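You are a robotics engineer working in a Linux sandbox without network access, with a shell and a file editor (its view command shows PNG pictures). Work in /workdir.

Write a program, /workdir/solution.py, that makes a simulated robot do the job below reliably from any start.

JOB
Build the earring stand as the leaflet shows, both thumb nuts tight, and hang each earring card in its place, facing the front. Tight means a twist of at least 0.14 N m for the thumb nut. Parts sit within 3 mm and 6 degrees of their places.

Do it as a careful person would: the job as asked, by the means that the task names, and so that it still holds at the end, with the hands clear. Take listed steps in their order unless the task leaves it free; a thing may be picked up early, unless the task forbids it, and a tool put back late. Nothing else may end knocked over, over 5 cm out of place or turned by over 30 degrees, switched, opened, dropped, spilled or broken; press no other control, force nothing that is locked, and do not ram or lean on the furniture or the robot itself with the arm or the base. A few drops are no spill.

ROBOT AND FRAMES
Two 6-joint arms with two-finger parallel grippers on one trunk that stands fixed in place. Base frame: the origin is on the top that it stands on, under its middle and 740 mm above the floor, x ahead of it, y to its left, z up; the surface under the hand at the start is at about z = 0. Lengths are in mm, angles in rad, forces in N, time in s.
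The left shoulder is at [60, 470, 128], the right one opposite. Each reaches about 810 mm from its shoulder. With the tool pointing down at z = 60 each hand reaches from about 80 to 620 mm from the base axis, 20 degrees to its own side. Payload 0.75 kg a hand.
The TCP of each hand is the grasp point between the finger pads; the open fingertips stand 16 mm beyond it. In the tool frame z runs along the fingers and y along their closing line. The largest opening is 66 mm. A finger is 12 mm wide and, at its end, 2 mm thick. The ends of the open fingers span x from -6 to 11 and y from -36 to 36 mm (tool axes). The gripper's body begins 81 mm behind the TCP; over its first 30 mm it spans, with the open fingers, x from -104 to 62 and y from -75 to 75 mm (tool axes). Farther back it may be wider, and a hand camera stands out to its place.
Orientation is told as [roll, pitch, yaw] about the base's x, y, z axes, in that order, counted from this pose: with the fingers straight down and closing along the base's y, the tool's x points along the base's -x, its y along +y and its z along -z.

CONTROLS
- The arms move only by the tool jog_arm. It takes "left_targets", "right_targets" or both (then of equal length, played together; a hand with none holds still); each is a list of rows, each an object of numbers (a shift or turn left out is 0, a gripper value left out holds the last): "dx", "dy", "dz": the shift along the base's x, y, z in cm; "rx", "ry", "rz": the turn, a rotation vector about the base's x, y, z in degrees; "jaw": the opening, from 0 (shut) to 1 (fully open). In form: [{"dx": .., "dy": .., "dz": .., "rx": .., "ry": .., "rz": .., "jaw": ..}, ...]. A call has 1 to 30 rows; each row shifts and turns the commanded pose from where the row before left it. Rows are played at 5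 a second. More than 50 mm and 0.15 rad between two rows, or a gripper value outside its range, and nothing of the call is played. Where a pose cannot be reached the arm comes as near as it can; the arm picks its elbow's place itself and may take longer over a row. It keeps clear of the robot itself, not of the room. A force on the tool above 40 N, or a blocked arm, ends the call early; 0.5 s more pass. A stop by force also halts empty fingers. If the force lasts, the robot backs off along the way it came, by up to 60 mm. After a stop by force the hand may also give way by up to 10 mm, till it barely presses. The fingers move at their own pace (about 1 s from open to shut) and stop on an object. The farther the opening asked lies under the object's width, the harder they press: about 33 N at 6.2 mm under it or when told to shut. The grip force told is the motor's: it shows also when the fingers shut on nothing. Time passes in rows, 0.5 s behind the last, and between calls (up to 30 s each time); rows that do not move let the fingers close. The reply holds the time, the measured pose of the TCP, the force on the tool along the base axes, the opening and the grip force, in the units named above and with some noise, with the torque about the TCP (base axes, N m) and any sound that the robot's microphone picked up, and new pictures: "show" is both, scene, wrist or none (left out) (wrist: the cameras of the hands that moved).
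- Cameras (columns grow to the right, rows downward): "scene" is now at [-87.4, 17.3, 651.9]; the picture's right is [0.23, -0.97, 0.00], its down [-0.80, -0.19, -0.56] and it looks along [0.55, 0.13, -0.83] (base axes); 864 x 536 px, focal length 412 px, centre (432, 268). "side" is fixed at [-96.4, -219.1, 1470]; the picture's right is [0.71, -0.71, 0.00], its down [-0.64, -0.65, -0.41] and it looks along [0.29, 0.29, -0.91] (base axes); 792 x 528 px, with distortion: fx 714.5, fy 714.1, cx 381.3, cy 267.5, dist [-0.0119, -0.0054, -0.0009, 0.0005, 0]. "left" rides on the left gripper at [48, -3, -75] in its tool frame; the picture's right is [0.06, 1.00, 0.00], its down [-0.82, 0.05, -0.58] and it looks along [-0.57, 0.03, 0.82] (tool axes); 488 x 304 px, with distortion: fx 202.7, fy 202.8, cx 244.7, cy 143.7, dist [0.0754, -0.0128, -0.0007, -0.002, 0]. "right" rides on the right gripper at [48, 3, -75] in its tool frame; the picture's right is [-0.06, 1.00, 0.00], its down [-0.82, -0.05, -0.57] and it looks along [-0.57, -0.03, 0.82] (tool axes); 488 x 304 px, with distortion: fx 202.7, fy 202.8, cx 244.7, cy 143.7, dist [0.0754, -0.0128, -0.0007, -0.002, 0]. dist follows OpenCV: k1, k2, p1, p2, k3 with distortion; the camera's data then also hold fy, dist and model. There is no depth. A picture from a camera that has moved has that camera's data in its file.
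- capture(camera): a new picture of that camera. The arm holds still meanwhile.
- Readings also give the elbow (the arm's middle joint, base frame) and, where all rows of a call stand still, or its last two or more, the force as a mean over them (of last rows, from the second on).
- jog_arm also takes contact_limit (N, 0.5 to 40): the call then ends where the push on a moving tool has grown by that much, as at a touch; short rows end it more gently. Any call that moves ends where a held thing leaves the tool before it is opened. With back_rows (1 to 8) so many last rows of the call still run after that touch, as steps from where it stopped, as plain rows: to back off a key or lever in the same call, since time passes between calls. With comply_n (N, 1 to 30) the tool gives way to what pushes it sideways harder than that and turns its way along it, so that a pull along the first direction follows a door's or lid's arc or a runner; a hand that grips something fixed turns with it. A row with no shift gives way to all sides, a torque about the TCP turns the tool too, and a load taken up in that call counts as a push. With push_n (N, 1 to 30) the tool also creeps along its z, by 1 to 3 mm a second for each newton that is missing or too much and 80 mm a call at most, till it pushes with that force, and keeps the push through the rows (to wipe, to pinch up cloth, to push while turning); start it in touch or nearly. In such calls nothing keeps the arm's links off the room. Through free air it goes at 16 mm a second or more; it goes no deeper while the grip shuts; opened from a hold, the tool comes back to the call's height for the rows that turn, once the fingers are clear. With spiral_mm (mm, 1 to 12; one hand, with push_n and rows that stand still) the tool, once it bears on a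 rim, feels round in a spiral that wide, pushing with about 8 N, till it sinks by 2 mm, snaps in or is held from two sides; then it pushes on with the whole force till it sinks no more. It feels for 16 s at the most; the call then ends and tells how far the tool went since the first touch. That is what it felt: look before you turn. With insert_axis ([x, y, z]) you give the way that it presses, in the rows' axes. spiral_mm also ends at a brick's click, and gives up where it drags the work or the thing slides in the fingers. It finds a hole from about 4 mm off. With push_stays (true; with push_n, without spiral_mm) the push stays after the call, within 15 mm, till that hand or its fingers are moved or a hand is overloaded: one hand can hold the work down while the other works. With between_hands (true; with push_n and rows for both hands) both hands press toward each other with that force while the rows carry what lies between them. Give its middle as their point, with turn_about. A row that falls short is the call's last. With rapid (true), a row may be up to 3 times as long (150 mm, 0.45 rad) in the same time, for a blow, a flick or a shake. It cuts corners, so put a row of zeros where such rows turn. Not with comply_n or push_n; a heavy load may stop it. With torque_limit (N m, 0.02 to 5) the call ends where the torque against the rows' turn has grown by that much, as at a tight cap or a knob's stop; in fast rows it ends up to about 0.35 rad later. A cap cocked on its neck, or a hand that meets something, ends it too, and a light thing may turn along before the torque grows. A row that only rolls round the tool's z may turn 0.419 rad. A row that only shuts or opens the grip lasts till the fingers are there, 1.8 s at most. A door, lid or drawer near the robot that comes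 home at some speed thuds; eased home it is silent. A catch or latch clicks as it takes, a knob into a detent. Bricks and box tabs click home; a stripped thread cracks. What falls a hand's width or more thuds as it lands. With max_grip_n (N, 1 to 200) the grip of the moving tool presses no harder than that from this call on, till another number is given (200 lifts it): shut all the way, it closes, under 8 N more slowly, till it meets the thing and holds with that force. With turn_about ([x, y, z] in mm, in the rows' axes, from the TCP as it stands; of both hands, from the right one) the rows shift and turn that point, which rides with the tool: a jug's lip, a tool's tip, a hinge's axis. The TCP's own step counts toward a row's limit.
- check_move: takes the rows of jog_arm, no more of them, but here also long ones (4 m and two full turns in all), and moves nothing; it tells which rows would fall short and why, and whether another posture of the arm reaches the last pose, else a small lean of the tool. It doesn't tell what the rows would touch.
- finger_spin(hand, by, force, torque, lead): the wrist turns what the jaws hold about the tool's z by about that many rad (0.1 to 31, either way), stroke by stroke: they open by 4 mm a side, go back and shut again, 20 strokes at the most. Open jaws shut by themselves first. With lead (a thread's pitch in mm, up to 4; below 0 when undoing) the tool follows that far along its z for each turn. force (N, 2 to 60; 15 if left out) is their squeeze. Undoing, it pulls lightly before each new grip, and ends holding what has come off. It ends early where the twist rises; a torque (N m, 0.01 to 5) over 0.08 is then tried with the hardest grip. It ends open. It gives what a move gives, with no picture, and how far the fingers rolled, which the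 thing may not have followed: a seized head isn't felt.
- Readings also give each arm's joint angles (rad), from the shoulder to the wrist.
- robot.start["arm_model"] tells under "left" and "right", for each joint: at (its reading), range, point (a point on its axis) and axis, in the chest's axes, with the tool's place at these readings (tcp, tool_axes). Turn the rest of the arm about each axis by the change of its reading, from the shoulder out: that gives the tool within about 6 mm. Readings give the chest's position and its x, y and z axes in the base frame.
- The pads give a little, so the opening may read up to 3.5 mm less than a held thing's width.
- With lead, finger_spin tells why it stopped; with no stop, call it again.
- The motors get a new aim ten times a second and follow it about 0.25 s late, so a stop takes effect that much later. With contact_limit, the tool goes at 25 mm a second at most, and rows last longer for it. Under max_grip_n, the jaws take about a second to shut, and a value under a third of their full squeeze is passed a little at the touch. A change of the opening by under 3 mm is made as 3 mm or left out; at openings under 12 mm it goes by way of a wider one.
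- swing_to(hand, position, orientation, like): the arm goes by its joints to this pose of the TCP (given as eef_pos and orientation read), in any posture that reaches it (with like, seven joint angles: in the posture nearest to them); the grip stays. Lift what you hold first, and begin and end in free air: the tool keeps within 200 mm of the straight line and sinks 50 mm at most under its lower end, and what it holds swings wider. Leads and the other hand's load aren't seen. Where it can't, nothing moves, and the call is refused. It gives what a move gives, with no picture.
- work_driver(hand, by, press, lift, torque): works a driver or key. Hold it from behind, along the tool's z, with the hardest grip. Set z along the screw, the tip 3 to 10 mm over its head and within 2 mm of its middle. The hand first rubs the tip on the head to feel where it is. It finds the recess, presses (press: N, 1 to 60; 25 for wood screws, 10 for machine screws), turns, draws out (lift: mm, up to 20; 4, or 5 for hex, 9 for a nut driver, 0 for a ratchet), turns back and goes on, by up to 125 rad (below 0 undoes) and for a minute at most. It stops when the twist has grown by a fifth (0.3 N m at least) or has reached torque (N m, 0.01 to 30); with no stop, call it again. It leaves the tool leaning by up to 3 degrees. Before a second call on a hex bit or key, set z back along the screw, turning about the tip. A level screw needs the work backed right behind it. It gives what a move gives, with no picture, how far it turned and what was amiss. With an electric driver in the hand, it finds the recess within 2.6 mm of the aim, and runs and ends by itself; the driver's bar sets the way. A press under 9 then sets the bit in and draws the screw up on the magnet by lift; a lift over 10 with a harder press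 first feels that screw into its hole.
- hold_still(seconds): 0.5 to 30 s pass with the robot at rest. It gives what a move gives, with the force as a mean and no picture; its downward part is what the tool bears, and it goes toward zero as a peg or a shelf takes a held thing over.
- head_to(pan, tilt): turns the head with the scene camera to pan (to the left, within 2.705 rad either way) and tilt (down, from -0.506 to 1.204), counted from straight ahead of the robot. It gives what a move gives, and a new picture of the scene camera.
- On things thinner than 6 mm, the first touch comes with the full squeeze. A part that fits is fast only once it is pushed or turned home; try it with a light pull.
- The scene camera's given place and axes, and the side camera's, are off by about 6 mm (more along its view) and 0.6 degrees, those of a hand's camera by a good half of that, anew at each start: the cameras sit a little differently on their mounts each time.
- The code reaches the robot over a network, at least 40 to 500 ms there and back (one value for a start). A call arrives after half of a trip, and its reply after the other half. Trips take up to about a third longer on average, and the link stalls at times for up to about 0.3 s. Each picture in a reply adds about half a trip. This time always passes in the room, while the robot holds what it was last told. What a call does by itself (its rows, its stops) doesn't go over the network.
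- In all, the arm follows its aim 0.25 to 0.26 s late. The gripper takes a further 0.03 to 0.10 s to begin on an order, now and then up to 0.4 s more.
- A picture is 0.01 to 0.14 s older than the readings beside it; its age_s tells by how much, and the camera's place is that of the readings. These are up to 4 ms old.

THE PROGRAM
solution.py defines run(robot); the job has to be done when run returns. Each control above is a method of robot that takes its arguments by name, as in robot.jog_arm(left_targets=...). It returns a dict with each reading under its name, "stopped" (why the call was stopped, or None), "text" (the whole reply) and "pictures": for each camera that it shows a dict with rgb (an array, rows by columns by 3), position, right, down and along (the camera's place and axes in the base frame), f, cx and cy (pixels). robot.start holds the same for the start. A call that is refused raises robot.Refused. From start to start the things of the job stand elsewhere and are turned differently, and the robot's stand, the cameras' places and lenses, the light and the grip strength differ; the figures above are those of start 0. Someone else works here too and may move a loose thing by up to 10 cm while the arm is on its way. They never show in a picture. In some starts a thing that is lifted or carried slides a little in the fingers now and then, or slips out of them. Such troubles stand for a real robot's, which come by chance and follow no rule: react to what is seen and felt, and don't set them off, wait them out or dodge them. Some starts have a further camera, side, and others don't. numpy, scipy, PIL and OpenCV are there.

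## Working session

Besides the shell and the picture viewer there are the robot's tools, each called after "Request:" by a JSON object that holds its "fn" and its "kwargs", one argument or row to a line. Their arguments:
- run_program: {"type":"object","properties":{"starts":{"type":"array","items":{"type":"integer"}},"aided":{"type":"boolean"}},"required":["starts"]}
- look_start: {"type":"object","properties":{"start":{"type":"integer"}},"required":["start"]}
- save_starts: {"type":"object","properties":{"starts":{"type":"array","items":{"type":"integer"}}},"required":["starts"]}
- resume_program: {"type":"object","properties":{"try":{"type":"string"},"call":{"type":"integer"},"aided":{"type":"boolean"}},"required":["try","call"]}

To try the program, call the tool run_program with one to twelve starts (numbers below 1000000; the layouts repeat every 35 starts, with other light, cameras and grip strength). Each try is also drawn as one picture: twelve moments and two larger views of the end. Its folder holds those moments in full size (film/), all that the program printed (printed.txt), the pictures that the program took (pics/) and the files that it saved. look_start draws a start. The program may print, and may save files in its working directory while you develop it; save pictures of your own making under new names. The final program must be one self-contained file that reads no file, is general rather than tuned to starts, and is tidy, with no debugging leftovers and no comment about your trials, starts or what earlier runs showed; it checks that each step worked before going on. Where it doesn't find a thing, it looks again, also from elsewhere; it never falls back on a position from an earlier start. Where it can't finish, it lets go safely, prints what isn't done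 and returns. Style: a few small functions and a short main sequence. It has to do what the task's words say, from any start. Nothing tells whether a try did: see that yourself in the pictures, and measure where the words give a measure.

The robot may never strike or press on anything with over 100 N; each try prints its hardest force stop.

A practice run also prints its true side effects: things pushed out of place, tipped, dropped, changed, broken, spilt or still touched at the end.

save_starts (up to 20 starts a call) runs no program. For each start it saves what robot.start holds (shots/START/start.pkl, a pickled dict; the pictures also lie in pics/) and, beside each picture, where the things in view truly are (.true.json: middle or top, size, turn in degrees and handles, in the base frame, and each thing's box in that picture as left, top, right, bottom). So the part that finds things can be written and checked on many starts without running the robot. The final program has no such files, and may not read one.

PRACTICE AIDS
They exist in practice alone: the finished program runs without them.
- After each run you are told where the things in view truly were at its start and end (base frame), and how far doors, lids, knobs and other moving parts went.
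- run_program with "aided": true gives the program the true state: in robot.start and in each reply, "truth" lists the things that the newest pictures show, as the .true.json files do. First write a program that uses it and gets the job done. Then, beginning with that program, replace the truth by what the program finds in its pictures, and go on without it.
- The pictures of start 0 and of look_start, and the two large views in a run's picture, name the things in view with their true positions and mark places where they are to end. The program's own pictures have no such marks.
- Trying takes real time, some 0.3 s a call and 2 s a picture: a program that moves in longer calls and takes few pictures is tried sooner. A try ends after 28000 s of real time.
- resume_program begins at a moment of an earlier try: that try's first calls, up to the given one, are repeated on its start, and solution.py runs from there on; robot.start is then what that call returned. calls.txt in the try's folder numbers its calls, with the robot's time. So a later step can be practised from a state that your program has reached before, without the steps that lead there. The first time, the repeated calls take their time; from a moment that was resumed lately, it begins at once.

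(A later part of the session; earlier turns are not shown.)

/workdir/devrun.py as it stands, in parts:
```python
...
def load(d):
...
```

```bash
cd /workdir && cat src/a_geom.py src/b_parts.py
```

```text
import cv2
import numpy as np
from numpy.linalg import inv, norm
from scipy.spatial.transform import Rotation


# ---------------------------------------------------------------- poses (4x4, mm)

def pose(at=(0, 0, 0), rpy=(0, 0, 0)):
    m = np.eye(4)
    m[:3, :3] = Rotation.from_euler("xyz", rpy, degrees=True).as_matrix()
    m[:3, 3] = at
    return m


def from_vec(v):
    m = np.eye(4)
    m[:3, :3] = Rotation.from_rotvec(v[3:]).as_matrix()
    m[:3, 3] = v[:3]
    return m


def to_vec(m):
    return np.r_[m[:3, 3], Rotation.from_matrix(m[:3, :3]).as_rotvec()]


def place(m, points):
    return np.asarray(points, float) @ m[:3, :3].T + m[:3, 3]


def adjoint(m):
    """Carries a small motion (shift, turn) from the frame m into its parent frame."""
    r = m[:3, :3]
    return np.block([[r, np.cross(m[:3, 3], r.T).T], [np.zeros((3, 3)), r]])


def spread(mm, deg):
    """Covariance of a small motion with these standard deviations."""
    return np.diag(np.r_[np.broadcast_to(mm, 3), np.radians(np.broadcast_to(deg, 3))] ** 2)


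def moved(cov, m):
    return adjoint(m) @ cov @ adjoint(m).T


def unit(v):
    return v / np.maximum(norm(v, axis=-1, keepdims=True), 1e-9)


# ---------------------------------------------------------------- shapes

class Shape:
    """Flat faces (corners, normal, colour) and edges (two ends, the normals of both sides)."""

    def __init__(self, faces=(), edges=()):
        self.faces, self.edges = list(faces), list(edges)

    def __add__(self, other):
        return Shape(self.faces + other.faces, self.edges + other.edges)

    def at(self, m):
        r = m[:3, :3]
        return Shape([(place(m, p), r @ n, c) for p, n, c in self.faces],
                     [np.r_[place(m, e[:2]), e[2:] @ r.T] for e in self.edges])


def loft(lower, upper, colour):
    """The solid between two flat outlines with matching corners."""
    a, b = np.array(lower, float), np.array(upper, float)
    up = unit(np.cross(a, np.roll(a, -1, 0)).sum(0))
    if up @ (b - a).sum(0) < 0:
        a, b, up = a[::-1], b[::-1], -up
    a2, b2 = np.roll(a, -1, 0), np.roll(b, -1, 0)
    out = unit(np.cross(b2 - a, b - a2))
    faces, edges = [(a, -up, colour), (b, up, colour)], []
    for i, n in enumerate(out):
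        faces.append((np.array([a[i], a2[i], b2[i], b[i]]), n, colour))
        edges += [np.array([a[i], a2[i], n, -up]), np.array([b[i], b2[i], n, up]),
                  np.array([a[i], b[i], n, out[i - 1]])]
    return Shape(faces, edges)


def plate(outline, axis, lo, hi, colour):
    return loft(np.insert(np.array(outline, float), axis, lo, 1),
                np.insert(np.array(outline, float), axis, hi, 1), colour)


def rectangle(x0, x1, y0, y1):
    return [(x0, y0), (x1, y0), (x1, y1), (x0, y1)]


def circle(x, y, r, n=16):
    t = np.arange(n) * 2 * np.pi / n
    return np.c_[x + r * np.cos(t), y + r * np.sin(t)]


def box(x0, x1, y0, y1, z0, z1, colour):
    return plate(rectangle(x0, x1, y0, y1), 2, z0, z1, colour)


def patch(outline, z, colour):
    """A hole or mark in a level face."""
    p, up = np.insert(np.array(outline, float), 2, z + 0.05, 1), np.array([0, 0, 1.])
    return Shape([(p, up, colour)], [np.array([a, b, up, 0 * up]) for a, b in zip(p, np.roll(p, -1, 0))])


# ---------------------------------------------------------------- the parts (mm)
# Stand frame: x to the right and y to the back as seen from the front, z up from the table.

NEAR = 12
TABLE, WALNUT, BIRCH, STEEL = (200, 170, 110), (100, 72, 62), (200, 165, 105), (150, 150, 150)
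HOLE, RUBBER, MASK, BRASS = (30, 22, 18), (35, 35, 35), (4, 4, 4), (200, 160, 50)
SHADE = (90, 68, 40)
CARD_COLOURS = {"black": (35, 35, 40), "cream": (200, 195, 165), "teal": (20, 135, 140), "pink": (215, 130, 165)}
TOP, SIDE_X, STUD_Y, STUD_TOP, FOOT = 19, 85, -72, 35, 8
NOTCHES = [(-24, 62), (14, 90), (52, 118), (78, 146)]  # (y, height) on a side: three rails, the sign


def notch(at, level, half, depth, chamfer):
    c = np.sign(depth) * chamfer
    return [(at - half - chamfer, level), (at - half, level + c), (at - half, level + depth),
            (at + half, level + depth), (at + half, level + c), (at + half + chamfer, level)]


def base_shape():
    shape = box(-104, 104, -90, 90, 0, TOP, WALNUT)
    for x in (-SIDE_X, SIDE_X):
        shape += patch(rectangle(x - 3.45, x + 3.45, 23.5, 64.5), TOP, HOLE)
        shape += plate(circle(x, STUD_Y, 2.55), 2, TOP, STUD_TOP, STEEL)
    return shape


def side_shape():
    outline = [(-56, 0)]
    for y, z in NOTCHES:
        outline += [(y - 12 if z < 140 else 68, z), *notch(y, z, 1.87, -8, 0.8), (min(y + 12, 87), z)]
    outline += [(87, 0), (64, 0), (64, -10), (24, -10), (24, 0)]
    return (plate(outline, 0, -3, 3, BIRCH) + box(-11, 11, -83, -50, 0, FOOT, BIRCH)
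            + patch(circle(0, STUD_Y, 3), FOOT, HOLE))


def bar_shape(height, colour):
    outline = [(-98, 0), *notch(-SIDE_X, 0, 3.5, 6, 2.3), *notch(SIDE_X, 0, 3.5, 6, 2.3), (98, 0)]
    return plate(outline + [(98, height), (-98, height)], 1, -1.5, 1.5, colour)


def rack_shape():
    shape = box(-56, 128, -108, 92, 0, 16, BIRCH)
    for y in (-66, 50):
        for x0, x1 in ((26, 34), (38, 60), (64, 86), (90, 112), (116, 124)):
            shape += box(x0, x1, y - 4, y + 4, 16, 29.5, BIRCH)
    return shape


def card_shape(colour):
    """The origin is under the middle of the hook, where the rail's top comes."""
    outline = [(-3.95, -48.4), (-2.35, -48.4), (-2.35, 0), (2.35, 0), (2.35, -6), (4.2, -10), (5.2, -9.5),
               (3.95, -6), (3.95, 1.6), (-3.95, 1.6)]
    return plate(outline, 0, -18, 18, CARD_COLOURS[colour])


def tray_shape():
    shape = box(-78, 78, -80, 80, 0, 18, BIRCH)
    for y in (-56, 0, 56):
        shape += patch(rectangle(-78, 78, y - 2.4, y + 2.4), 18, SHADE)
    return shape


def fingers(width, colour=MASK):
    """Both fingers in the tool frame: all of them as a mask, or their tapered ends to be fitted."""
    rings = [(-0.9, 9.1, 0.07, 1.3, 15.3), (-17.4, 18.7, 4.7, 22.4, -32), (-26, 27, 7, 28, -56), (-22, 22, 5, 28, -80)]
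    shape = Shape()
    for sign in (-1, 1):
        ends = [[(x, sign * (y + width / 2), r[4]) for x, y in rectangle(*r[:4])] for r in rings]
        for lower, upper in zip(ends, ends[1:] if colour == MASK else ends[1:2]):
            shape += loft(lower, upper, colour)
    shape.edges = [e for e in shape.edges if e[:2, 2].max() > 0
                   and not any(p[0] > 15 and abs(p[1]) < width / 2 + 10 for p in e[:2])]
    return shape


BASE, SIDE, RACK = base_shape(), side_shape(), rack_shape()
TRAY, CARDS = tray_shape(), {colour: card_shape(colour) for colour in CARD_COLOURS}
NUT = plate(circle(0, 0, 10.5, 24), 2, 3.5, 12, BRASS) + patch(circle(0, 0, 2.75), 12, HOLE)
RAIL, SIGN = bar_shape(20, BIRCH), bar_shape(46, WALNUT)
```

```bash
cd /workdir && cat src/c_view.py src/d_arm.py src/e_world.py
```

```text
# ---------------------------------------------------------------- pictures

class View:
    """A picture without lens distortion, in which shapes can be drawn and fitted."""

    def __init__(self, picture):
        self.focal = np.array([picture["f"], picture.get("fy", picture["f"])])
        self.centre = np.array([picture["cx"], picture["cy"]])
        k = np.diag([*self.focal, 1.])
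        k[:2, 2] = self.centre
        self.size = np.array(picture["rgb"].shape[1::-1])
        maps = cv2.initUndistortRectifyMap(k, np.array(picture.get("dist", np.zeros(5)), float), None, k,
                                           tuple(self.size), cv2.CV_32FC1)
        self.rgb = cv2.remap(picture["rgb"], *maps, cv2.INTER_CUBIC, borderMode=cv2.BORDER_REPLICATE)
        self.valid = ((maps[0] > 2) & (maps[0] < self.size[0] - 3) & (maps[1] > 2) & (maps[1] < self.size[1] - 3))
        self.log = np.log(self.rgb.astype(np.float32) + 18)
        u, _, v = np.linalg.svd(np.c_[picture["right"], picture["down"], picture["along"]])
        self.pose = np.eye(4)
        self.pose[:3, :3], self.pose[:3, 3] = u @ v, picture["position"]

    def pixels(self, points):
        return points[..., :2] / np.maximum(points[..., 2:], 1e-3) * self.focal + self.centre

    def rays(self, uv):
        xy = (np.asarray(uv, float) - self.centre) / self.focal
        return np.concatenate([xy, np.ones_like(xy[..., :1])], -1)

    def sample(self, image, uv):
        uv = uv.astype(np.float32)
        return cv2.remap(image, uv[..., 0], uv[..., 1], cv2.INTER_LINEAR, borderMode=cv2.BORDER_REPLICATE)

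    def lookup(self, image, uv):
        u, v = np.moveaxis(np.clip(np.rint(uv), 0, self.size - 1).astype(int), -1, 0)
        return image[v, u]

    def draw(self, bodies):
        """For (shape, pose in the camera frame) pairs: the face seen in each pixel, and for each
        face its body, its plane (dotted with a ray it gives 1 / depth) and its expected log colour."""
        w, h = self.size
        face, near = np.zeros((h, w), int), np.zeros((h, w), np.float32)
        body, planes, colours = [-1], [np.zeros(3)], [TABLE]
        xs, ys = (np.arange(w) - self.centre[0]) / self.focal[0], (np.arange(h) - self.centre[1]) / self.focal[1]
        for k, (shape, m) in enumerate(bodies):
            for corners, normal, colour in shape.faces:
                n = m[:3, :3] @ normal
                corners = place(m, corners)
                offset = n @ corners[0]
                if offset > -1e-3 or corners[:, 2].max() < NEAR:
                    continue
                uv = self.pixels(clip_near(corners))
                (x0, y0), (x1, y1) = np.clip([uv.min(0), uv.max(0) + 2], 0, self.size).astype(int)
                if x1 <= x0 or y1 <= y0:
                    continue
                inside = np.zeros((y1 - y0, x1 - x0), np.uint8)
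                cv2.fillPoly(inside, [np.rint((uv - (x0, y0)) * 16).astype(np.int32)], 1, shift=4)
                plane = n / offset
                here = plane[0] * xs[x0:x1] + plane[1] * ys[y0:y1, None] + plane[2]
                here = np.minimum(here, 1 / max(corners[:, 2].min(), NEAR))
                front = (inside > 0) & (here > near[y0:y1, x0:x1])
                near[y0:y1, x0:x1][front], face[y0:y1, x0:x1][front] = here[front], len(body)
                body.append(k)
                planes.append(plane)
                colours.append(np.array(colour) * (0.62 + 0.38 * (self.pose[2, :3] @ n)))
        return face, np.array(body), np.array(planes), np.log(np.array(colours) + 18)

    def edge_points(self, shape, m, drawing, step=5.):
        """Points on the shape's visible edges, with their direction in the picture and expected contrast."""
        face, body, planes, colours = drawing
        e = np.array(shape.edges)
        eye = inv(m)[:3, 3] - e[:, 0]
        front = np.einsum("eij,ej->ei", e[:, 2:], eye) > 0
        crease = (e[:, 2] * e[:, 3]).sum(1) < 0.87
        e = e[front.any(1) & (crease | ~front.all(1))]
        count = np.ceil(norm(e[:, 1] - e[:, 0], axis=1) / 0.5).astype(int)
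        which = np.repeat(np.arange(len(e)), count)
        share = np.concatenate([(np.arange(n) + 0.5) / n for n in count])[:, None]
        along = e[which, 1] - e[which, 0]
        points = e[which, 0] + share * along
        q = place(m, points)
        uv = self.pixels(q)
        run = self.pixels(place(m, points + along / count[which, None])) - uv
        seen = (q[:, 2] > NEAR) & self.lookup(self.valid, uv)
        length = np.cumsum(norm(run, axis=1) * seen) // step
        keep = np.flatnonzero(seen & (np.diff(length, prepend=0) > 0))
        points, q, uv, tangent = points[keep], q[keep], uv[keep], unit(run[keep])
        normal = tangent[:, ::-1] * (-1, 1)
        sides = [self.lookup(face, uv + s * 1.6 * normal) for s in (-1, 1)]
        hidden = (planes[self.lookup(face, uv)] * q).sum(1) > 1.02
        hidden &= np.any([(planes[s] * q).sum(1) > 1.02 for s in sides], 0)
        alike = (norm(planes[sides[0]] - planes[sides[1]], axis=1) < 1e-6) & (
            colours[sides[0]] == colours[sides[1]]).all(1)
        masked = cv2.dilate((colours[:, 0] < np.log(MASK[0] + 18.5))[face].astype(np.uint8), np.ones((7, 7)))
        ok = ~hidden & ~alike & (self.lookup(masked, uv) == 0)
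        return points[ok], normal[ok], (colours[sides[1]] - colours[sides[0]])[ok]

    def edge_strength(self, uv, normal, contrast, reach):
        """Across each point, in half pixels: how strongly the picture steps as expected (0 to 1)."""
        across = np.arange(-2 * reach - 1, 2 * reach + 2)[None, :, None] / 2 * normal[:, None]
        tangent = normal[:, None, ::-1] * (1, -1)
        strip = np.mean([self.sample(self.log, uv[:, None] + across + t * tangent) for t in range(-2, 3)], 0)
        step = strip[:, 2:] - strip[:, :-2]
        size = norm(step, axis=2)
        agree = np.einsum("nkc,nc->nk", step, unit(contrast)) / np.maximum(size, 1e-6)
        sure = np.clip(norm(contrast, axis=1, keepdims=True) / 0.5 - 0.3, 0, 0.8)
        size = size * np.where(agree > -0.2, 1, 1 - sure)
        left, mid, right = size[:, :-2], size[:, 1:-1], size[:, 2:]
        peak = np.pad((mid >= left) & (mid > right), ((0, 0), (1, 1)))
        fine = np.pad(0.5 * (left - right) / np.minimum(left - 2 * mid + right, -1e-6), ((0, 0), (1, 1)))
        strength = peak * size ** 2 / (size ** 2 + 0.07 ** 2) * np.where(agree > -0.2, 1, 1 - sure)
        return strength, (np.arange(size.shape[1]) + np.clip(fine, -1, 1)) / 2 - reach

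    def slopes(self, m, points, normal):
        """Pixels that each point moves across its edge for a small motion of its body."""
        q = place(m, points)
        g = normal * self.focal / q[:, 2:]
        g = np.c_[g, -(g * q[:, :2]).sum(1) / q[:, 2]] @ m[:3, :3]
        return np.c_[g, np.cross(points, g)]


def clip_near(corners):
    if corners[:, 2].min() >= NEAR:
        return corners
    out = []
    for a, b in zip(corners, np.roll(corners, -1, 0)):
        if a[2] >= NEAR:
            out.append(a)
        if (a[2] >= NEAR) != (b[2] >= NEAR):
            out.append(a + (b - a) * (NEAR - a[2]) / (b[2] - a[2]))
    return np.array(out)


def best_motion(strength, where, slopes, cov, offset, search):
    """The small motion that brings most points onto edges; with search, sought over the whole of cov."""
    reach = (strength.shape[1] - 1) / 4
    rows, weight = np.arange(len(slopes)), inv(cov)

    def polish(x, widths):
        for width in widths:
            fit = strength * np.exp(-0.5 * ((where - (slopes @ x)[:, None]) / width) ** 2)
            k = fit.argmax(1)
            w = fit[rows, k] / (fit[rows, k] + 0.2) * 0.6 / width ** 2
            information = slopes.T @ (slopes * w[:, None])
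            x = np.linalg.solve(information + weight, slopes.T @ (w * where[rows, k]) - weight @ offset)
        return fit[rows, k].sum() - (x + offset) @ weight @ (x + offset), x, information, fit[rows, k]

    starts = [np.zeros(6)]
    if search:
        rng, root, grid = np.random.default_rng(0), np.linalg.cholesky(cov), np.arange(strength.shape[1]) / 2
        tries = rng.normal(size=(3000, 6)) * 1.2
        for width, scatter in ((3., 0.4), (1.8, 0.15), (1.2, 0.)):
            kernel = np.exp(-0.5 * ((grid[:, None] - grid) / width) ** 2)
            soft = np.pad(np.tanh(strength @ kernel), ((0, 0), (1, 1))).astype(np.float32)
            soft[:, 1:-1] -= 0.5 * soft[:, 1:-1].mean(1, keepdims=True)
            k = np.clip(np.rint(((tries @ root.T - offset) @ slopes.T + reach) * 2) + 1, 0, soft.shape[1] - 1)
            best = tries[np.argsort((tries ** 2).sum(1) - soft[rows, k.astype(int)].sum(1))[:30]]
            tries = np.repeat(best, 60, 0) + rng.normal(size=(1800, 6)) * scatter
        starts += list(best[::2] @ root.T - offset)
    return max((polish(x, (2, 1.5, 1, 1, 0.8, 0.8)) for x in starts), key=lambda result: result[0])[1:]


class Fit:
    """Moves a shape from its guessed pose in the camera frame onto the edges in a view.
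    cov is the doubt of the guess, in the shape's frame; others are bodies that may hide it."""

    def __init__(self, view, shape, guess, cov, others=(), search=True):
        self.pose, self.cov, self.information = guess, cov, np.zeros((6, 6))
        self.count, self.share = 0, 0.
        for wide in (search, False, False):
            if wide or self.count == 0 or norm(slopes @ x) > 0.7 * np.sqrt(self.count):
                drawing = view.draw([(shape, self.pose), *others])
                points, normal, contrast = view.edge_points(shape, self.pose, drawing)
            self.count = len(points)
            if self.count < 8:
                self.share = 0.
                return
            slopes = view.slopes(self.pose, points, normal)
            doubt = np.sqrt(((slopes @ cov) * slopes).sum(1))
            reach = int(np.clip(3 * np.percentile(doubt, 90), 5, 45)) if wide else 5
            strength, where = view.edge_strength(view.pixels(place(self.pose, points)), normal, contrast, reach)
            x, self.information, match = best_motion(strength, where, slopes, cov,
                                                     to_vec(inv(guess) @ self.pose), wide)
            self.pose = self.pose @ from_vec(x)
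        self.points, self.match, self.share = points, match, match.mean()
        self.cov = inv(self.information + inv(cov))


# ---------------------------------------------------------------- the arm

DOWN = np.diag([-1., 1, -1, 1])
CAMERA = pose((48, -3, -75)) @ from_vec(np.r_[0, 0, 0, np.radians([-28.06, -26.44, 83.61])])
JOINTS = [0, 1, 3, 4, 5, 6]


class Arm:
    """Moves an arm along paths of joint angles, leading each joint by the lag that its friction causes."""

    def __init__(self, robot, hand):
        self.robot, self.hand = robot, hand
        model = robot.start["arm_model"][hand]
        chest = np.array(robot.start["chest position"])
        self.zero, self.range = np.array(model["at"])[JOINTS], np.array(model["range"])[JOINTS]
        self.axes, self.points = unit(np.array(model["axis"])[JOINTS]), np.array(model["point"])[JOINTS] + chest
        self.home = pose(model["tcp"] + chest)
        self.home[:3, :3] = Rotation.from_matrix(np.array(model["tool_axes"]).T).as_matrix()
        self.band, self.lead = np.radians([0.28, 0.45, 0.42, 0.12, 0.1, 0.3]), np.zeros(6)
        self.read(robot.start)
        self.goal = self.q

    def chain(self, q):
        """The tool's pose at these joint angles, and how it shifts and turns with each of them."""
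        r, t, axes, points = np.eye(3), np.zeros(3), [], []
        for a, p, turn in zip(self.axes, self.points, Rotation.from_rotvec(self.axes * (q - self.zero)[:, None]).as_matrix()):
            axes.append(r @ a)
            points.append(r @ p + t)
            r, t = r @ turn, t + r @ (p - turn @ p)
        m = np.eye(4)
        m[:3, :3], m[:3, 3] = r @ self.home[:3, :3], r @ self.home[:3, 3] + t
        return m, np.c_[np.cross(axes, m[:3, 3] - np.array(points)), axes].T

    def solve(self, target, q):
        for _ in range(40):
            m, jacobian = self.chain(q)
            step = np.linalg.solve(jacobian, difference(target, m))
            q = q + step * min(1, 0.4 / max(abs(step).max(), 1e-9))
            if abs(step).max() < 1e-3:
                return q
        raise Trouble("a pose is out of the arm's reach")

    def read(self, reply):
        self.reply = reply
        tool = pose(reply[self.hand + "_eef_pos"], np.degrees(reply[self.hand + "_orientation"])) @ DOWN
        self.q = self.solve(tool, np.array(reply[self.hand + "_joint angles"])[JOINTS])
        self.width = reply[self.hand + "_grip_width"]

    def line(self, target, speed, start=None):
        """Joint angles, row by row, that take the tool straight to the target, easing in and out."""
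        start = self.goal if start is None else start
        here = self.chain(start)[0]
        end = self.solve(target, np.r_[start[:5], start[5] + turn_about_z(inv(here) @ target)])
        end[5] = (end[5] + np.pi) % (2 * np.pi) - np.pi
        length = max(norm(target[:3, 3] - here[:3, 3]) / speed, abs(end - start).max() / 0.1)
        count = int(np.ceil(length + min(length, 2)))
        pace = np.minimum(np.minimum(np.arange(count) + 1, count - np.arange(count)), 3)
        path = []
        for s in np.cumsum(pace) / pace.sum():
            q = start + s * (end - start)
            m = self.chain(q)[0]
            m[:3, 3] = here[:3, 3] + s * (target[:3, 3] - here[:3, 3])
            path.append(self.solve(m, q))
        return path

    def follow(self, path, jaw=None, pressing=False, **options):
        """Plays a path. When pressing, the aim stays beyond where the tool has come to rest."""
        rows = []
        for q in path:
            before, moving = self.chain(self.goal + self.lead)[0], abs(q - self.goal) > 2e-4
            self.lead = np.where(moving, np.sign(q - self.goal) * self.band, self.lead)
            self.goal = np.where(moving, q, self.goal)
            step = difference(self.chain(self.goal + self.lead)[0], before)
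            parts = int(max(norm(step[:3]) / 48, norm(step[3:]) / 0.145)) + 1
            values = np.r_[step[:3] / 10, np.degrees(step[3:])] / parts
            rows += [dict(zip(("dx", "dy", "dz", "rx", "ry", "rz"), values.tolist())) for _ in range(parts)]
        rows += [{}]
        if jaw is not None:
            rows[0]["jaw"] = float(np.clip(jaw / 66, 0, 1))
        for k in range(0, len(rows), 30):
            self.read(self.robot.jog_arm(**{self.hand + "_targets": rows[k:k + 30]}, **options))
            if self.reply["stopped"]:
                self.goal, self.lead = self.q, np.zeros(6)
                return
        if not pressing:
            self.goal, self.lead = self.q, np.clip(self.goal + self.lead - self.q, -self.band, self.band)

    def grip(self, width, **options):
        self.read(self.robot.jog_arm(**{self.hand + "_targets": [{"jaw": float(np.clip(width / 66, 0, 1))}, {}]}, **options))


def difference(a, b):
    """The shift and the turn, along the base's axes, that take pose b to pose a."""
    return np.r_[a[:3, 3] - b[:3, 3], Rotation.from_matrix(a[:3, :3] @ b[:3, :3].T).as_rotvec()]


def turn_about_z(m):
    return np.arctan2(m[1, 0], m[0, 0])


class Trouble(Exception):
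    """A step did not work."""


# ---------------------------------------------------------------- where things are

class World:
    """A Kalman filter over the errors of the arm's readings, the hand camera's mount and the places of
    the three things that lie flat on the table. Every fit in a hand picture refines all of them."""

    OFFSET, FLEX, PLAY, MOUNT = slice(0, 6), slice(6, 8), slice(8, 14), slice(14, 20)
    FLAT = {"stand": slice(20, 23), "rack": slice(23, 26), "tray": slice(26, 29)}
    PLAY_SIZE = np.radians([0.15, 0.15, 0.2, 0.6, 0.35, 0.15])

    def __init__(self, arm):
        self.arm, self.x, self.seen_at = arm, np.zeros(29), arm.q
        self.cov = np.diag(np.r_[np.radians([1.5, 1.5, 2, 2, 3, 3, 1, 1]), self.PLAY_SIZE,
                                 [3] * 3, np.radians([0.5] * 3), [1] * 9] ** 2)

    def put(self, name, m, mm, deg):
        s = self.FLAT[name]
        self.x[s] = m[0, 3], m[1, 3], turn_about_z(m)
        self.cov[s], self.cov[:, s] = 0, 0
        self.loosen(name, mm, deg)

    def loosen(self, name, mm, deg):
        self.cov[self.FLAT[name], self.FLAT[name]] += np.diag([mm, mm, np.radians(deg)]) ** 2

    def error(self, q, x):
        flex = np.r_[0, x[self.FLEX] * (np.sin(q[1]), np.sin(q[1] + q[2]) - 1), 0, 0, 0]
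        return x[self.OFFSET] + x[self.PLAY] + flex

    def where(self, name="tool", x=None):
        x = self.x if x is None else x
        if name in self.FLAT:
            v = x[self.FLAT[name]]
            return from_vec([v[0], v[1], 0, 0, 0, v[2]])
        tool = self.arm.chain(self.arm.q + self.error(self.arm.q, x))[0]
        return tool if name == "tool" else tool @ from_vec(x[self.MOUNT]) @ CAMERA

    def seen(self, name, x=None):
        return inv(self.where("camera", x)) @ self.where(name, x)

    def as_read(self, tool):
        """What the readings say when the tool truly is at this pose."""
        here = self.arm.chain(self.arm.q)[0]
        q = self.arm.solve(tool, np.r_[self.arm.q[:5], self.arm.q[5] + turn_about_z(inv(here) @ tool)])
        return self.arm.chain(q - self.error(q - self.error(q, self.x), self.x))[0]

    def forget_play(self):
        keep = np.ones(len(self.x))
        keep[self.PLAY] = 0.97 * np.exp(-abs(self.arm.q - self.seen_at).max() / 0.4)
        self.x, self.cov, self.seen_at = self.x * keep, self.cov * np.outer(keep, keep), self.arm.q
        self.cov[self.PLAY, self.PLAY] += np.diag((1 - keep[self.PLAY] ** 2) * self.PLAY_SIZE ** 2)

    def doubt(self, name):
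        guess = self.seen(name)
        h = np.array([to_vec(inv(guess) @ self.seen(name, self.x + d)) for d in np.eye(len(self.x)) * 1e-5]).T * 1e5
        return guess, h, h @ self.cov @ h.T + spread(0.1, 0.04)

    def observe(self, view, name, shape, others, least=0.5):
        guess, h, cov = self.doubt(name)
        fit = Fit(view, shape, guess, cov, others)
        if fit.share >= least:
            gain = self.cov @ h.T @ inv(cov)
            self.x = self.x + gain @ to_vec(inv(guess) @ fit.pose)
            self.cov = self.cov - gain @ (cov - fit.cov) @ gain.T
        return fit
```

```bash
cd /workdir && cat dev.py devrun.py exp.py exlib.py solution.py geo.py
```

```text
import glob,pickle,sys,os,time
for _f in sorted(glob.glob('/workdir/src/[a-z]_*.py')): exec(compile(open(_f).read(),_f,'exec'))
from geo import save,tile,grid,lgd,tool,Cam,rectify
def overlay(v,bodies,s=2,crop=None,fits=(),rot=True,gain=1.3):
    im=cv2.resize(np.clip(v.rgb*gain,0,255).astype(np.uint8),None,fx=s,fy=s,interpolation=cv2.INTER_CUBIC)
    d=v.draw(bodies)
    cols=[(0,255,255),(255,0,255),(255,255,255),(255,255,0)]
    for k,(sh,m) in enumerate(bodies):
        if not sh.edges: continue
        if sh.faces and tuple(sh.faces[0][2])==MASK:
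            mk=cv2.resize((d[1][d[0]]==k).astype(np.uint8),None,fx=s,fy=s,interpolation=0); im[(mk>0)&(cv2.erode(mk,np.ones((3,3)))==0)]=(255,128,0); continue
        p,n,c=v.edge_points(sh,m,d,step=2.5 if s<4 else 1.5)
        for u in v.pixels(place(m,p)):
            x,y=np.rint((u+.5)*s-.5).astype(int)
            if 0<=x<im.shape[1] and 0<=y<im.shape[0]: im[y,x]=cols[k%4]
    for f in fits:
        if f.share>0:
            for u,q in zip(v.pixels(place(f.pose,f.points)),f.match):
                if q<.25: cv2.circle(im,tuple(np.rint((u+.5)*s-.5).astype(int).tolist()),1,(255,0,0),-1)
    if rot and v.size[0]==488: im=im[::-1,::-1]
    if crop: im=im[crop[1]*s:crop[3]*s,crop[0]*s:crop[2]*s]
    return im
def locate(shape,points):
    e=np.array(shape.edges);a=e[:,0];d=e[:,1]-a
    t=np.clip(((points[:,None]-a)*d).sum(2)/np.maximum((d*d).sum(1),1e-9),0,1)
    k=norm(points[:,None]-a-t[...,None]*d,axis=2).argmin(1)
    return k,t[np.arange(len(k)),k][:,None]
def bundle(build,par,sig,items,iters=(3,2,2,1.5,1,1,.8,.8),psig=(5,2)):
    """items: list of [view,pose,others]; par dict; sig dict of free params"""
    par=dict(par);p0=dict(par);names=list(sig);n=len(names);g0=[it[1].copy() for it in items]
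    for width in iters:
        sh=build(**par);E=np.array(sh.edges)
        dE=[(np.array(build(**{**par,k:par[k]+.01}).edges)-E)/.01 for k in names]
        H=np.zeros((n+6*len(items),)*2);b=np.zeros(len(H));info=[]
        for j,(v,m,oth) in enumerate(items):
            P,N,C=v.edge_points(sh,m,v.draw([(sh,m),*oth]),step=3)
            k,t=locate(sh,P);S=v.slopes(m,P,N)
            J=np.c_[np.array([((d[k,0]*(1-t)+d[k,1]*t)*S[:,:3]).sum(1) for d in dE]).T.reshape(len(P),n),S]
            st,wh=v.edge_strength(v.pixels(place(m,P)),N,C,8)
            fit=st*np.exp(-.5*(wh/width)**2);kk=fit.argmax(1);rr=np.arange(len(P));w=fit[rr,kk]/(fit[rr,kk]+.2)*4
            idx=np.r_[:n,n+6*j:n+6*j+6];H[np.ix_(idx,idx)]+=J.T@(J*w[:,None]);b[idx]+=J.T@(w*wh[rr,kk])
            W=inv(spread(*psig));H[n+6*j:n+6*j+6,n+6*j:n+6*j+6]+=W;b[n+6*j:n+6*j+6]-=W@to_vec(inv(g0[j])@m)
            info.append((round(float(fit[rr,kk].mean()),2),round(float(np.sqrt((w*wh[rr,kk]**2).sum()/w.sum())),2)))
        for i,k in enumerate(names): H[i,i]+=1/sig[k]**2;b[i]-=(par[k]-p0[k])/sig[k]**2
        x=np.linalg.solve(H,b)
        for i,k in enumerate(names): par[k]+=x[i]
        for j,it in enumerate(items): it[1]=it[1]@from_vec(x[n+6*j:n+6*j+6])
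    sd=np.sqrt(np.diag(inv(H)))
    print(' '.join('%s=%.2f(%.2f)'%(k,par[k],sd[i]) for i,k in enumerate(names)));print(info)
    return par
import pickle,sys,os,traceback
class Rec:
    "records every reply (without pixels) for offline replay"
    def __init__(s,rb):
        s.rb=rb;s.Refused=rb.Refused;s.start=rb.start;s.f=open('rec.pkl','wb');s.n=0;s.put('start',{},rb.start)
    def put(s,name,kw,r):
        import cv2
        r=dict(r);r['pictures']={c:{**p,'rgb':cv2.imencode('.png',p['rgb'])[1]} for c,p in r.get('pictures',{}).items()}
        pickle.dump((name,kw,r),s.f);s.f.flush()
    def __getattr__(s,name):
        def call(**kw):
            r=getattr(s.rb,name)(**kw);s.n+=1;s.put(name,kw,r);return r
        return call
def load(d):
    import cv2
    out=[];f=open(d+'/rec.pkl','rb')
    while True:
        try: n,kw,r=pickle.load(f)
        except EOFError: return out
        for p in r['pictures'].values(): p['rgb']=cv2.imdecode(p['rgb'],1)
        r['call']=n;r['kw']=kw;out.append(r)
import sys; sys.path.insert(0,'/workdir')
from dev import *
from devrun import Rec
from exlib import aim
RK=RACK+SIGN.at(pose((36,-8,22),(0,0,90)))
for x in (62,88,114): RK+=RAIL.at(pose((x,-8,22),(0,0,90)))
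for x in (-40,0): RK+=SIDE.at(pose((x,-2,16)))
P=lambda t:pose(t['centre'][:2]+[0],(0,0,t['yaw']))
up=lambda m,h:pose((0,0,h))@m
slot=lambda i,j:pose((56*i,56*j,6),(-1.3,0,0))@pose((0,3.15,48.4))
class X:
    def __init__(s,robot):
        s.robot=robot=Rec(robot);s.T0=robot.start.get('truth');s.arm=Arm(robot,'left');s.W=World(s.arm);s.ra=Arm(robot,'right');s.shots=[];s.cards={(i-1,j-1):c for j,r in enumerate((('black','cream','teal'),('cream','pink','black'),('black','teal','pink'))) for i,c in enumerate(r)}
    def go(s,t,speed=35,quiet=False,**k):
        arm,W=s.arm,s.W
        try: path=arm.line(W.as_read(t),speed)
        except Trouble: print('unreachable',t[:3,3]);return
        arm.follow(path,**k)
        e=difference(t,W.where())
        if not quiet: print(s.robot.n,'go',t[:3,3],'err',e[:3],np.degrees(e[3:]),arm.reply['left_force'],arm.width,arm.reply['stopped'] or '')
    def look(s,*names,tag=''):
        arm,W=s.arm,s.W
        v=View(s.robot.capture(camera='left')['pictures']['left']);W.forget_play()
        for n in names:
            v.pose=W.where('camera');F=[(fingers(arm.width),W.seen('tool'))];a=W.where()
            if n=='tool': f=W.observe(v,n,fingers(arm.width,RUBBER),[])
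            else: f=W.observe(v,n,{'stand':BASE,'rack':RK,'tray':s.tray()}[n],F)
            print(s.robot.n,'   ',n,f.count,round(f.share,2),difference(W.where(),a)[:3])
        v.pose=W.where('camera');s.shots.append((s.robot.n,tag,v.pose,W.where(),arm.width));pickle.dump(s.shots,open('shots.pkl','wb'));return v
    def show(s,t,d,az,el):
        try: s.ra.follow(s.ra.line(aim(t,d,az,el,18),35),show='wrist')
        except Trouble: print('unreachable show',t)
    def tray(s):
        sh=TRAY
        for k,c in s.cards.items(): sh=sh+CARDS[c].at(slot(*k))
        return sh
    def park(s): s.ra.follow(s.ra.line(pose((330,-300,300))@DOWN,35))
    def calib(s):
        S=s.W.where('stand')
        s.go(aim(S[:3,3],260,0,75,15),quiet=True);s.look('tool','stand')
        s.go(aim(S[:3,3],230,60,70,15),jaw=35,quiet=True);s.look('tool','stand')
        s.go(aim(S[:3,3],240,-80,70,15),jaw=66,quiet=True);s.look('stand')
import numpy as np, pickle, os, time, sys
sys.path.insert(0,'/workdir')
from geo import *
LOG=[]
def rows(dp,dr,jaw=None,step=35,astep=0.12):
    n=int(max(1,np.ceil(np.linalg.norm(dp)/step),np.ceil(np.linalg.norm(dr)/astep)))
    d=np.r_[dp/10,np.degrees(dr)]/n
    row=dict(zip(['dx','dy','dz','rx','ry','rz'],map(float,d)))
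    if jaw is not None: row['jaw']=jaw
    return [dict(row) for _ in range(n)]
class A:
    def __init__(s,robot,h): s.rb=robot;s.h=h;s.r=robot.start;s.c=tool(s.r,h)
    def go(s,p,rpy=None,show='wrist',jaw=None,tag='',still=3,**kw):
        M=p if rpy is None else T(p,rpy)@DOWN
        rw=rows(M[:3,3]-s.c[:3,3],Rot.from_matrix(M[:3,:3]@s.c[:3,:3].T).as_rotvec(),jaw)
        while rw:
            last=len(rw)<=24
            s.r=s.rb.jog_arm(**{s.h+'_targets':rw[:24]+([{}]*still if last else [])},**({'show':show} if last and show else {}),**kw)
            rw=rw[24:]
        s.c=M;Q=tool(s.r,s.h)
        print(len(LOG),tag,s.h,M[:3,3],'err',Q[:3,3]-M[:3,3],lgd(Q@inv(M))[3:],s.r[s.h+'_force'],s.r[s.h+'_grip_width'],s.r['stopped'])
        s.r['cmd']=M;s.r['tag']=tag;LOG.append(s.r);return s.r
def aim(target,dist,az,el,off=20):
    "tool pose: camera at dist from target, looking along azimuth az, el below horizontal"
    R=(T((0,0,0),(0,0,az))@T((0,0,0),(0,-(90-off-el),0))@DOWN)
    d=np.array([np.cos(np.radians(az))*np.cos(np.radians(el)),np.sin(np.radians(az))*np.cos(np.radians(el)),-np.sin(np.radians(el))])
    R[:3,3]=np.array(target)-d*dist-R[:3,:3]@[48,0,-75];return R
def done(): pickle.dump(LOG,open('log.pkl','wb'))
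import sys; sys.path.insert(0,'/workdir')
from exp import *
def run(robot):
    x=X(robot);W=x.W;arm=x.arm;go=x.go;look=x.look
    W.put('stand',P(x.T0[0]),.5,.3);x.calib()
    go(aim((346,212,19),190,0,78,25))
    q0=arm.q.copy();log=[]
    for rep in range(2):
      for j in range(6):
        for s in (1,-1):
            d=np.eye(6)[j]*s*np.radians(3 if j<3 else 5)
            arm.follow([q0+d*k for k in (.5,1,1,.6,.3,.1,0)],pressing=True)
            v=View(x.robot.capture(camera='left')['pictures']['left']);v.pose=W.where('camera')
            f=Fit(v,BASE,W.seen('stand'),spread(3,1.5),[(fingers(arm.width),W.seen('tool'))])
            cam=W.where('stand')@inv(f.pose);e=difference(cam@inv(W.where('camera'))@W.where(),W.where())
            log.append((j,s,arm.q,e,f.share,np.linalg.solve(arm.chain(arm.q)[1],e)))
    pickle.dump(log,open('log.pkl','wb'))
import numpy as np, cv2, pickle
from scipy.spatial.transform import Rotation as Rot
from scipy.optimize import least_squares
np.set_printoptions(precision=2,suppress=True,linewidth=170)
inv=np.linalg.inv
def T(p=(0,0,0),r=(0,0,0)):
    M=np.eye(4);M[:3,:3]=Rot.from_euler('xyz',r,degrees=True).as_matrix();M[:3,3]=p;return M
def ex(v):
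    M=np.eye(4);M[:3,:3]=Rot.from_rotvec(v[3:6]).as_matrix();M[:3,3]=v[:3];return M
def lg(M): return np.r_[M[:3,3],Rot.from_matrix(M[:3,:3]).as_rotvec()]
def lgd(M): v=lg(M); v[3:]=np.degrees(v[3:]); return v
def ap(M,P): return np.asarray(P,float)@M[:3,:3].T+M[:3,3]
DOWN=np.diag([-1.,1,-1,1])
def tool(r,h='left'): return T(r[h+'_eef_pos'],np.degrees(r[h+'_orientation']))@DOWN
class Cam:
    def __init__(s,p):
        s.rgb=p['rgb'];s.f=p['f'];s.fy=p.get('fy',s.f);s.c=np.array([p['cx'],p['cy']]);s.d=np.array(p.get('dist',np.zeros(5)),float)
        M=np.eye(4);u,_,v=np.linalg.svd(np.c_[p['right'],p['down'],p['along']]);M[:3,:3]=u@v;M[:3,3]=p['position'];s.M=M;s.M0=M.copy()
        s.K=np.array([[s.f,0,s.c[0]],[0,s.fy,s.c[1]],[0,0,1]])
    def pc(s,Q):
        z=np.maximum(Q[...,2],1e-3);x=Q[...,0]/z;y=Q[...,1]/z;r=np.minimum(x*x+y*y,3.);k1,k2,p1,p2,k3=s.d
        g=1+r*(k1+r*(k2+r*k3))
        return np.stack([(x*g+2*p1*x*y+p2*(r+2*x*x))*s.f+s.c[0],(y*g+p1*(r+2*y*y)+2*p2*x*y)*s.fy+s.c[1]],-1)
    def proj(s,P,M=None): return s.pc(ap(inv(s.M if M is None else M),P))
    def ray(s,uv):
        x=cv2.undistortPoints(np.array(uv,float).reshape(-1,1,2),s.K,s.d).reshape(-1,2)
        return np.c_[x,np.ones(len(x))]@s.M[:3,:3].T
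    def hit(s,uv,p,n):
        d=s.ray(uv);o=s.M[:3,3];return o+d*(np.dot(np.array(p)-o,n)/(d@n))[:,None]
def rectify(c,O,ux,uy,w,h,s):
    X,Y=np.meshgrid(np.arange(int(w*s))/s,np.arange(int(h*s))/s)
    uv=c.proj(np.array(O)+X[...,None]*np.array(ux)+Y[...,None]*np.array(uy)).astype(np.float32)
    return cv2.remap(c.rgb,uv[...,0],uv[...,1],cv2.INTER_CUBIC)
def save(im,f='/workdir/v/a.png'): cv2.imwrite(f,np.ascontiguousarray(im[...,::-1]))
def tile(ims,cols):
    h=max(i.shape[0] for i in ims);w=max(i.shape[1] for i in ims)
    W=np.zeros((h*((len(ims)+cols-1)//cols),w*cols,3),np.uint8)
    for k,i in enumerate(ims): W[h*(k//cols):h*(k//cols)+i.shape[0],w*(k%cols):w*(k%cols)+i.shape[1]]=i
    return W
def grid(im,x0,y0,s,step=10,sy=1):
    im=im.copy()
    for x in np.arange(np.ceil(x0/step)*step,x0+im.shape[1]/s,step):
        u=int(round((x-x0)*s)); im[::4,min(u,im.shape[1]-1)]=(0,255,255); cv2.putText(im,'%d'%x,(u+1,10),0,0.35,(255,0,255))
    for k in np.arange(np.ceil(sy*y0/step)*step,sy*y0+im.shape[0]/s,step):
        u=int(round((k-sy*y0)*s)); im[min(u,im.shape[0]-1),::4]=(0,255,255); cv2.putText(im,'%d'%(k*sy),(1,u-1),0,0.35,(255,0,255))
    return im
```

View /workdir/start0/pics/000_scene.png

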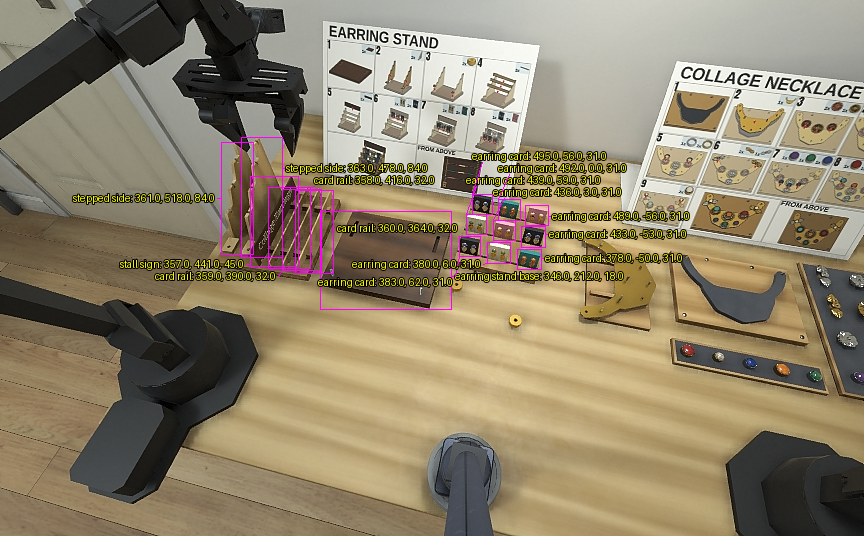

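View /workdir/start0/pics/000_side.png

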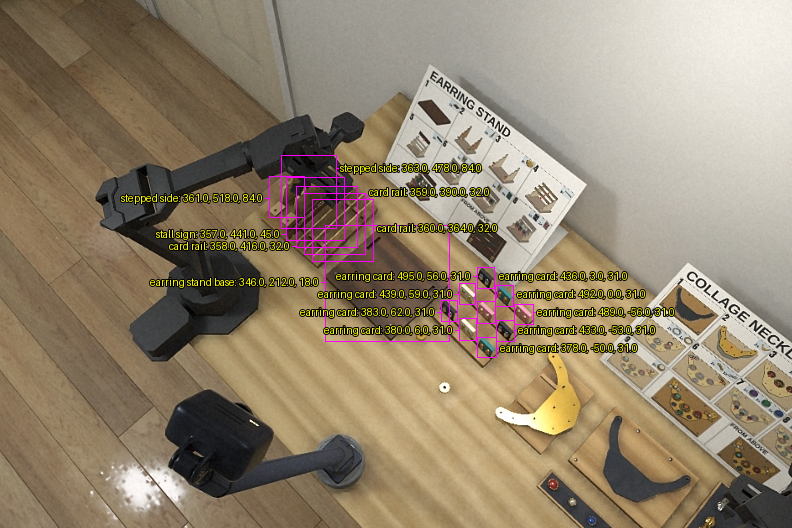

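```bash
cd /workdir && ls shots/0 shots/0/pics runs/012_start0 && python3 -c "
import json
for t in json.load(open('shots/0/pics/000_scene.true.json')): print(t)
" ; cat batch.py gather.py
```

```text
runs/012_start0:
calls.txt
film
film.png
log.pkl
pics
printed.txt
rec.pkl
shots.pkl
solution.py

shots/0:
pics
start.pkl

shots/0/pics:
000_left.json
000_left.png
000_left.true.json
000_right.json
000_right.png
000_right.true.json
000_scene.json
000_scene.png
000_scene.true.json
000_side.json
000_side.png
000_side.true.json
time_s
things
from dev import *
from scipy.optimize import least_squares
OBS=pickle.load(open('obs0.pkl','rb'))
class R: start=pickle.load(open('shots/0/start.pkl','rb'))
a=Arm(R,'left')
def torques(q):
    m,J=a.chain(q);ax=J[3:].T
    # joint points
    r,t,P=np.eye(3),np.zeros(3),[]
    for A,p,turn in zip(a.axes,a.points,Rotation.from_rotvec(a.axes*(q-a.zero)[:,None]).as_matrix()):
        P.append(r@p+t);r,t=r@turn,t+r@(p-turn@p)
    P=np.array(P);masses=[(1,.79,P[1]+.7*(P[2]-P[1])),(2,.32,P[2]+.5*(P[3]-P[2])),(3,.41,P[3]+.5*(P[4]-P[3])),(4,.11,P[4]+.4*(P[5]-P[4])),(5,.6,place(m,(-24,0,-100)))]
    return np.array([sum(ax[j]@np.cross((c-P[j])/1000,(0,0,-9.8*w)) for k,w,c in masses if k>=j) for j in range(6)])
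TQ=[torques(o[3]) for o in OBS]
names=['stand','rack','tray','tray2']
def fit(use,t0=.05,verbose=False):
    sig=np.r_[np.radians([3]*6),np.radians([.01,1,1,3,3,3])*use['k'],np.radians([.01,.01,.01,1,1,1])*use['b'],[3]*3,np.radians([1]*3),[.5,.5,.01]+[3,3,.03]*3,np.radians([1]*6)*use['s'],[2]*3*1,[.02]*6]+1e-9
    sig[42:45]*=use['l'];sig[45:]*=use['g'];sig+=1e-9
    def res(z,full=False):
        x=z*sig;out=[]
        for o,tq in zip(OBS,TQ):
            q=o[3];e=x[:6]+x[6:12]*tq+x[12:18]*np.tanh(tq/t0)+x[36:42]*np.sin(q*2)+x[45:51]*(q-a.zero)
            k=24+3*names.index(o[2]);M=o[6]@from_vec([x[k],x[k+1],0,0,0,x[k+2]])
            tool=a.chain(q+e)[0];cam=pose(x[42:45]*(0,0,1))@tool@from_vec(x[18:24])@CAMERA
            d=to_vec(inv(inv(cam)@M)@o[4])
            C=inv(o[5]+inv(spread(20,10)))+spread(.3,.15)
            if full:
                dd=difference(M@inv(o[4])@inv(cam)@tool,tool);out.append(np.r_[dd[:3],np.degrees(dd[3:])])
            else: out.append(np.linalg.solve(np.linalg.cholesky(C),d))
        return np.array(out) if full else np.r_[np.concatenate(out),z]
    s=least_squares(res,np.zeros(len(sig)),loss='soft_l1',f_scale=1.5,max_nfev=15);x=s.x*sig;D=res(s.x,True)
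    print(use,t0,'cost %.0f'%s.cost,'mad',1.48*np.median(abs(D),0))
    print('  off',np.degrees(x[:6]),'k',np.degrees(x[6:12]),'b',np.degrees(x[12:18]),'\n  mount',x[18:21],np.degrees(x[21:24]),'s',np.degrees(x[36:42]),'z',x[44].round(1),'g',x[45:]*100)
    if verbose:
        for o,d,tq in zip(OBS,D,TQ): print(o[0][-10:-7],o[1],o[2],d,tq[1:])
if __name__=='__main__':
    fit(dict(k=0,b=0,s=0,l=0,g=0));fit(dict(k=1,b=0,s=0,l=0,g=0));fit(dict(k=1,b=1,s=0,l=0,g=0));fit(dict(k=1,b=1,s=0,l=1,g=0));fit(dict(k=1,b=1,s=1,l=1,g=1))
from exp import *
from devrun import load
OBS=[]
def run(d,fix,lo=0,hi=999):
    L=load(d)
    class R: start=L[0]
    a=Arm(R,'left');sh=dict((s[0],s) for s in pickle.load(open(d+'/shots.pkl','rb'))) if os.path.exists(d+'/shots.pkl') else {}
    W=World(a);W.x[:6]=np.radians([.9,-1.5,1.4,.3,-3.4,3.9]);W.x[14:17]=(.88,-1.3,-.9)
    for i,r in enumerate(L):
        if r['call']!='capture': a.read(r);continue
        if 'left' not in r['pictures'] or not lo<=i<=hi: continue
        v=View(r['pictures']['left']);v.pose=W.where('camera');F=[(fingers(a.width),W.seen('tool'))]
        for name,(shape,M) in fix.items():
            if callable(shape): shape=shape(i)
            g=inv(v.pose)@M;cov=moved(spread(4,1.2),inv(M)@W.where())+spread(1,.2)
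            f=Fit(v,shape,g,cov,F)
            if f.count>60 and f.share>(.75 if name=='stand' else .55):
                f=Fit(v,shape,f.pose,spread(5,3),F,False)
                OBS.append((d,i,name,a.q.copy(),f.pose,f.information,M,f.share,f.count))
    return a
S=pose((346,212,0),(0,0,-90))
def tr(gone):
    sh=TRAY
    for j,r in enumerate((('black','cream','teal'),('cream','pink','black'),('black','teal','pink'))):
        for i,c in enumerate(r):
            if (i-1,j-1) not in gone: sh=sh+CARDS[c].at(slot(i-1,j-1))
    return sh
run('runs/006_start0',{'stand':(BASE,S),'rack':(RK,pose((363,478,0),(0,0,-87)))},0,15)
run('runs/008_start0',{'stand':(BASE,S),'tray':(tr([]),pose((433,3,0),(0,0,-93)))},0,45)
run('runs/012_start0',{'stand':(BASE,S)},0,14)
run('runs/010_start0',{'tray':(tr([]),pose((433,3,0),(0,0,-93)))},0,12)
order=[((-1,1),26),((-1,-1),48),((-1,0),66),((0,1),84),((1,-1),124),((0,0),142)]
a=run('runs/010_start0',{'tray2':(lambda i:tr([k for k,n in order if i>n]),pose((267,17,0),(0,0,-90)))},17,999)
W=World(a);W.x[:6]=np.radians([.9,-1.5,1.4,.3,-3.4,3.9]);W.x[14:17]=(.88,-1.3,-.9)
for d in ('004','005'):
    for i,r in enumerate(pickle.load(open('runs/%s_start0/log.pkl'%d,'rb'))):
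        if 'left' not in r['pictures'] or 'left_eef_pos' not in r: continue
        try: a.read(r)
        except Trouble: continue
        v=View(r['pictures']['left']);v.pose=W.where('camera');F=[(fingers(a.width),W.seen('tool'))]
        f=Fit(v,BASE,inv(v.pose)@S,moved(spread(4,1.2),inv(S)@W.where())+spread(1,.2),F)
        if f.count>60 and f.share>.75:
            f=Fit(v,BASE,f.pose,spread(5,3),F,False);OBS.append((d,i,'stand',a.q.copy(),f.pose,f.information,S,f.share,f.count))
pickle.dump(OBS,open('obs0.pkl','wb'));print(len(OBS),[sum(o[2]==n for o in OBS) for n in ('stand','rack','tray','tray2')])
```

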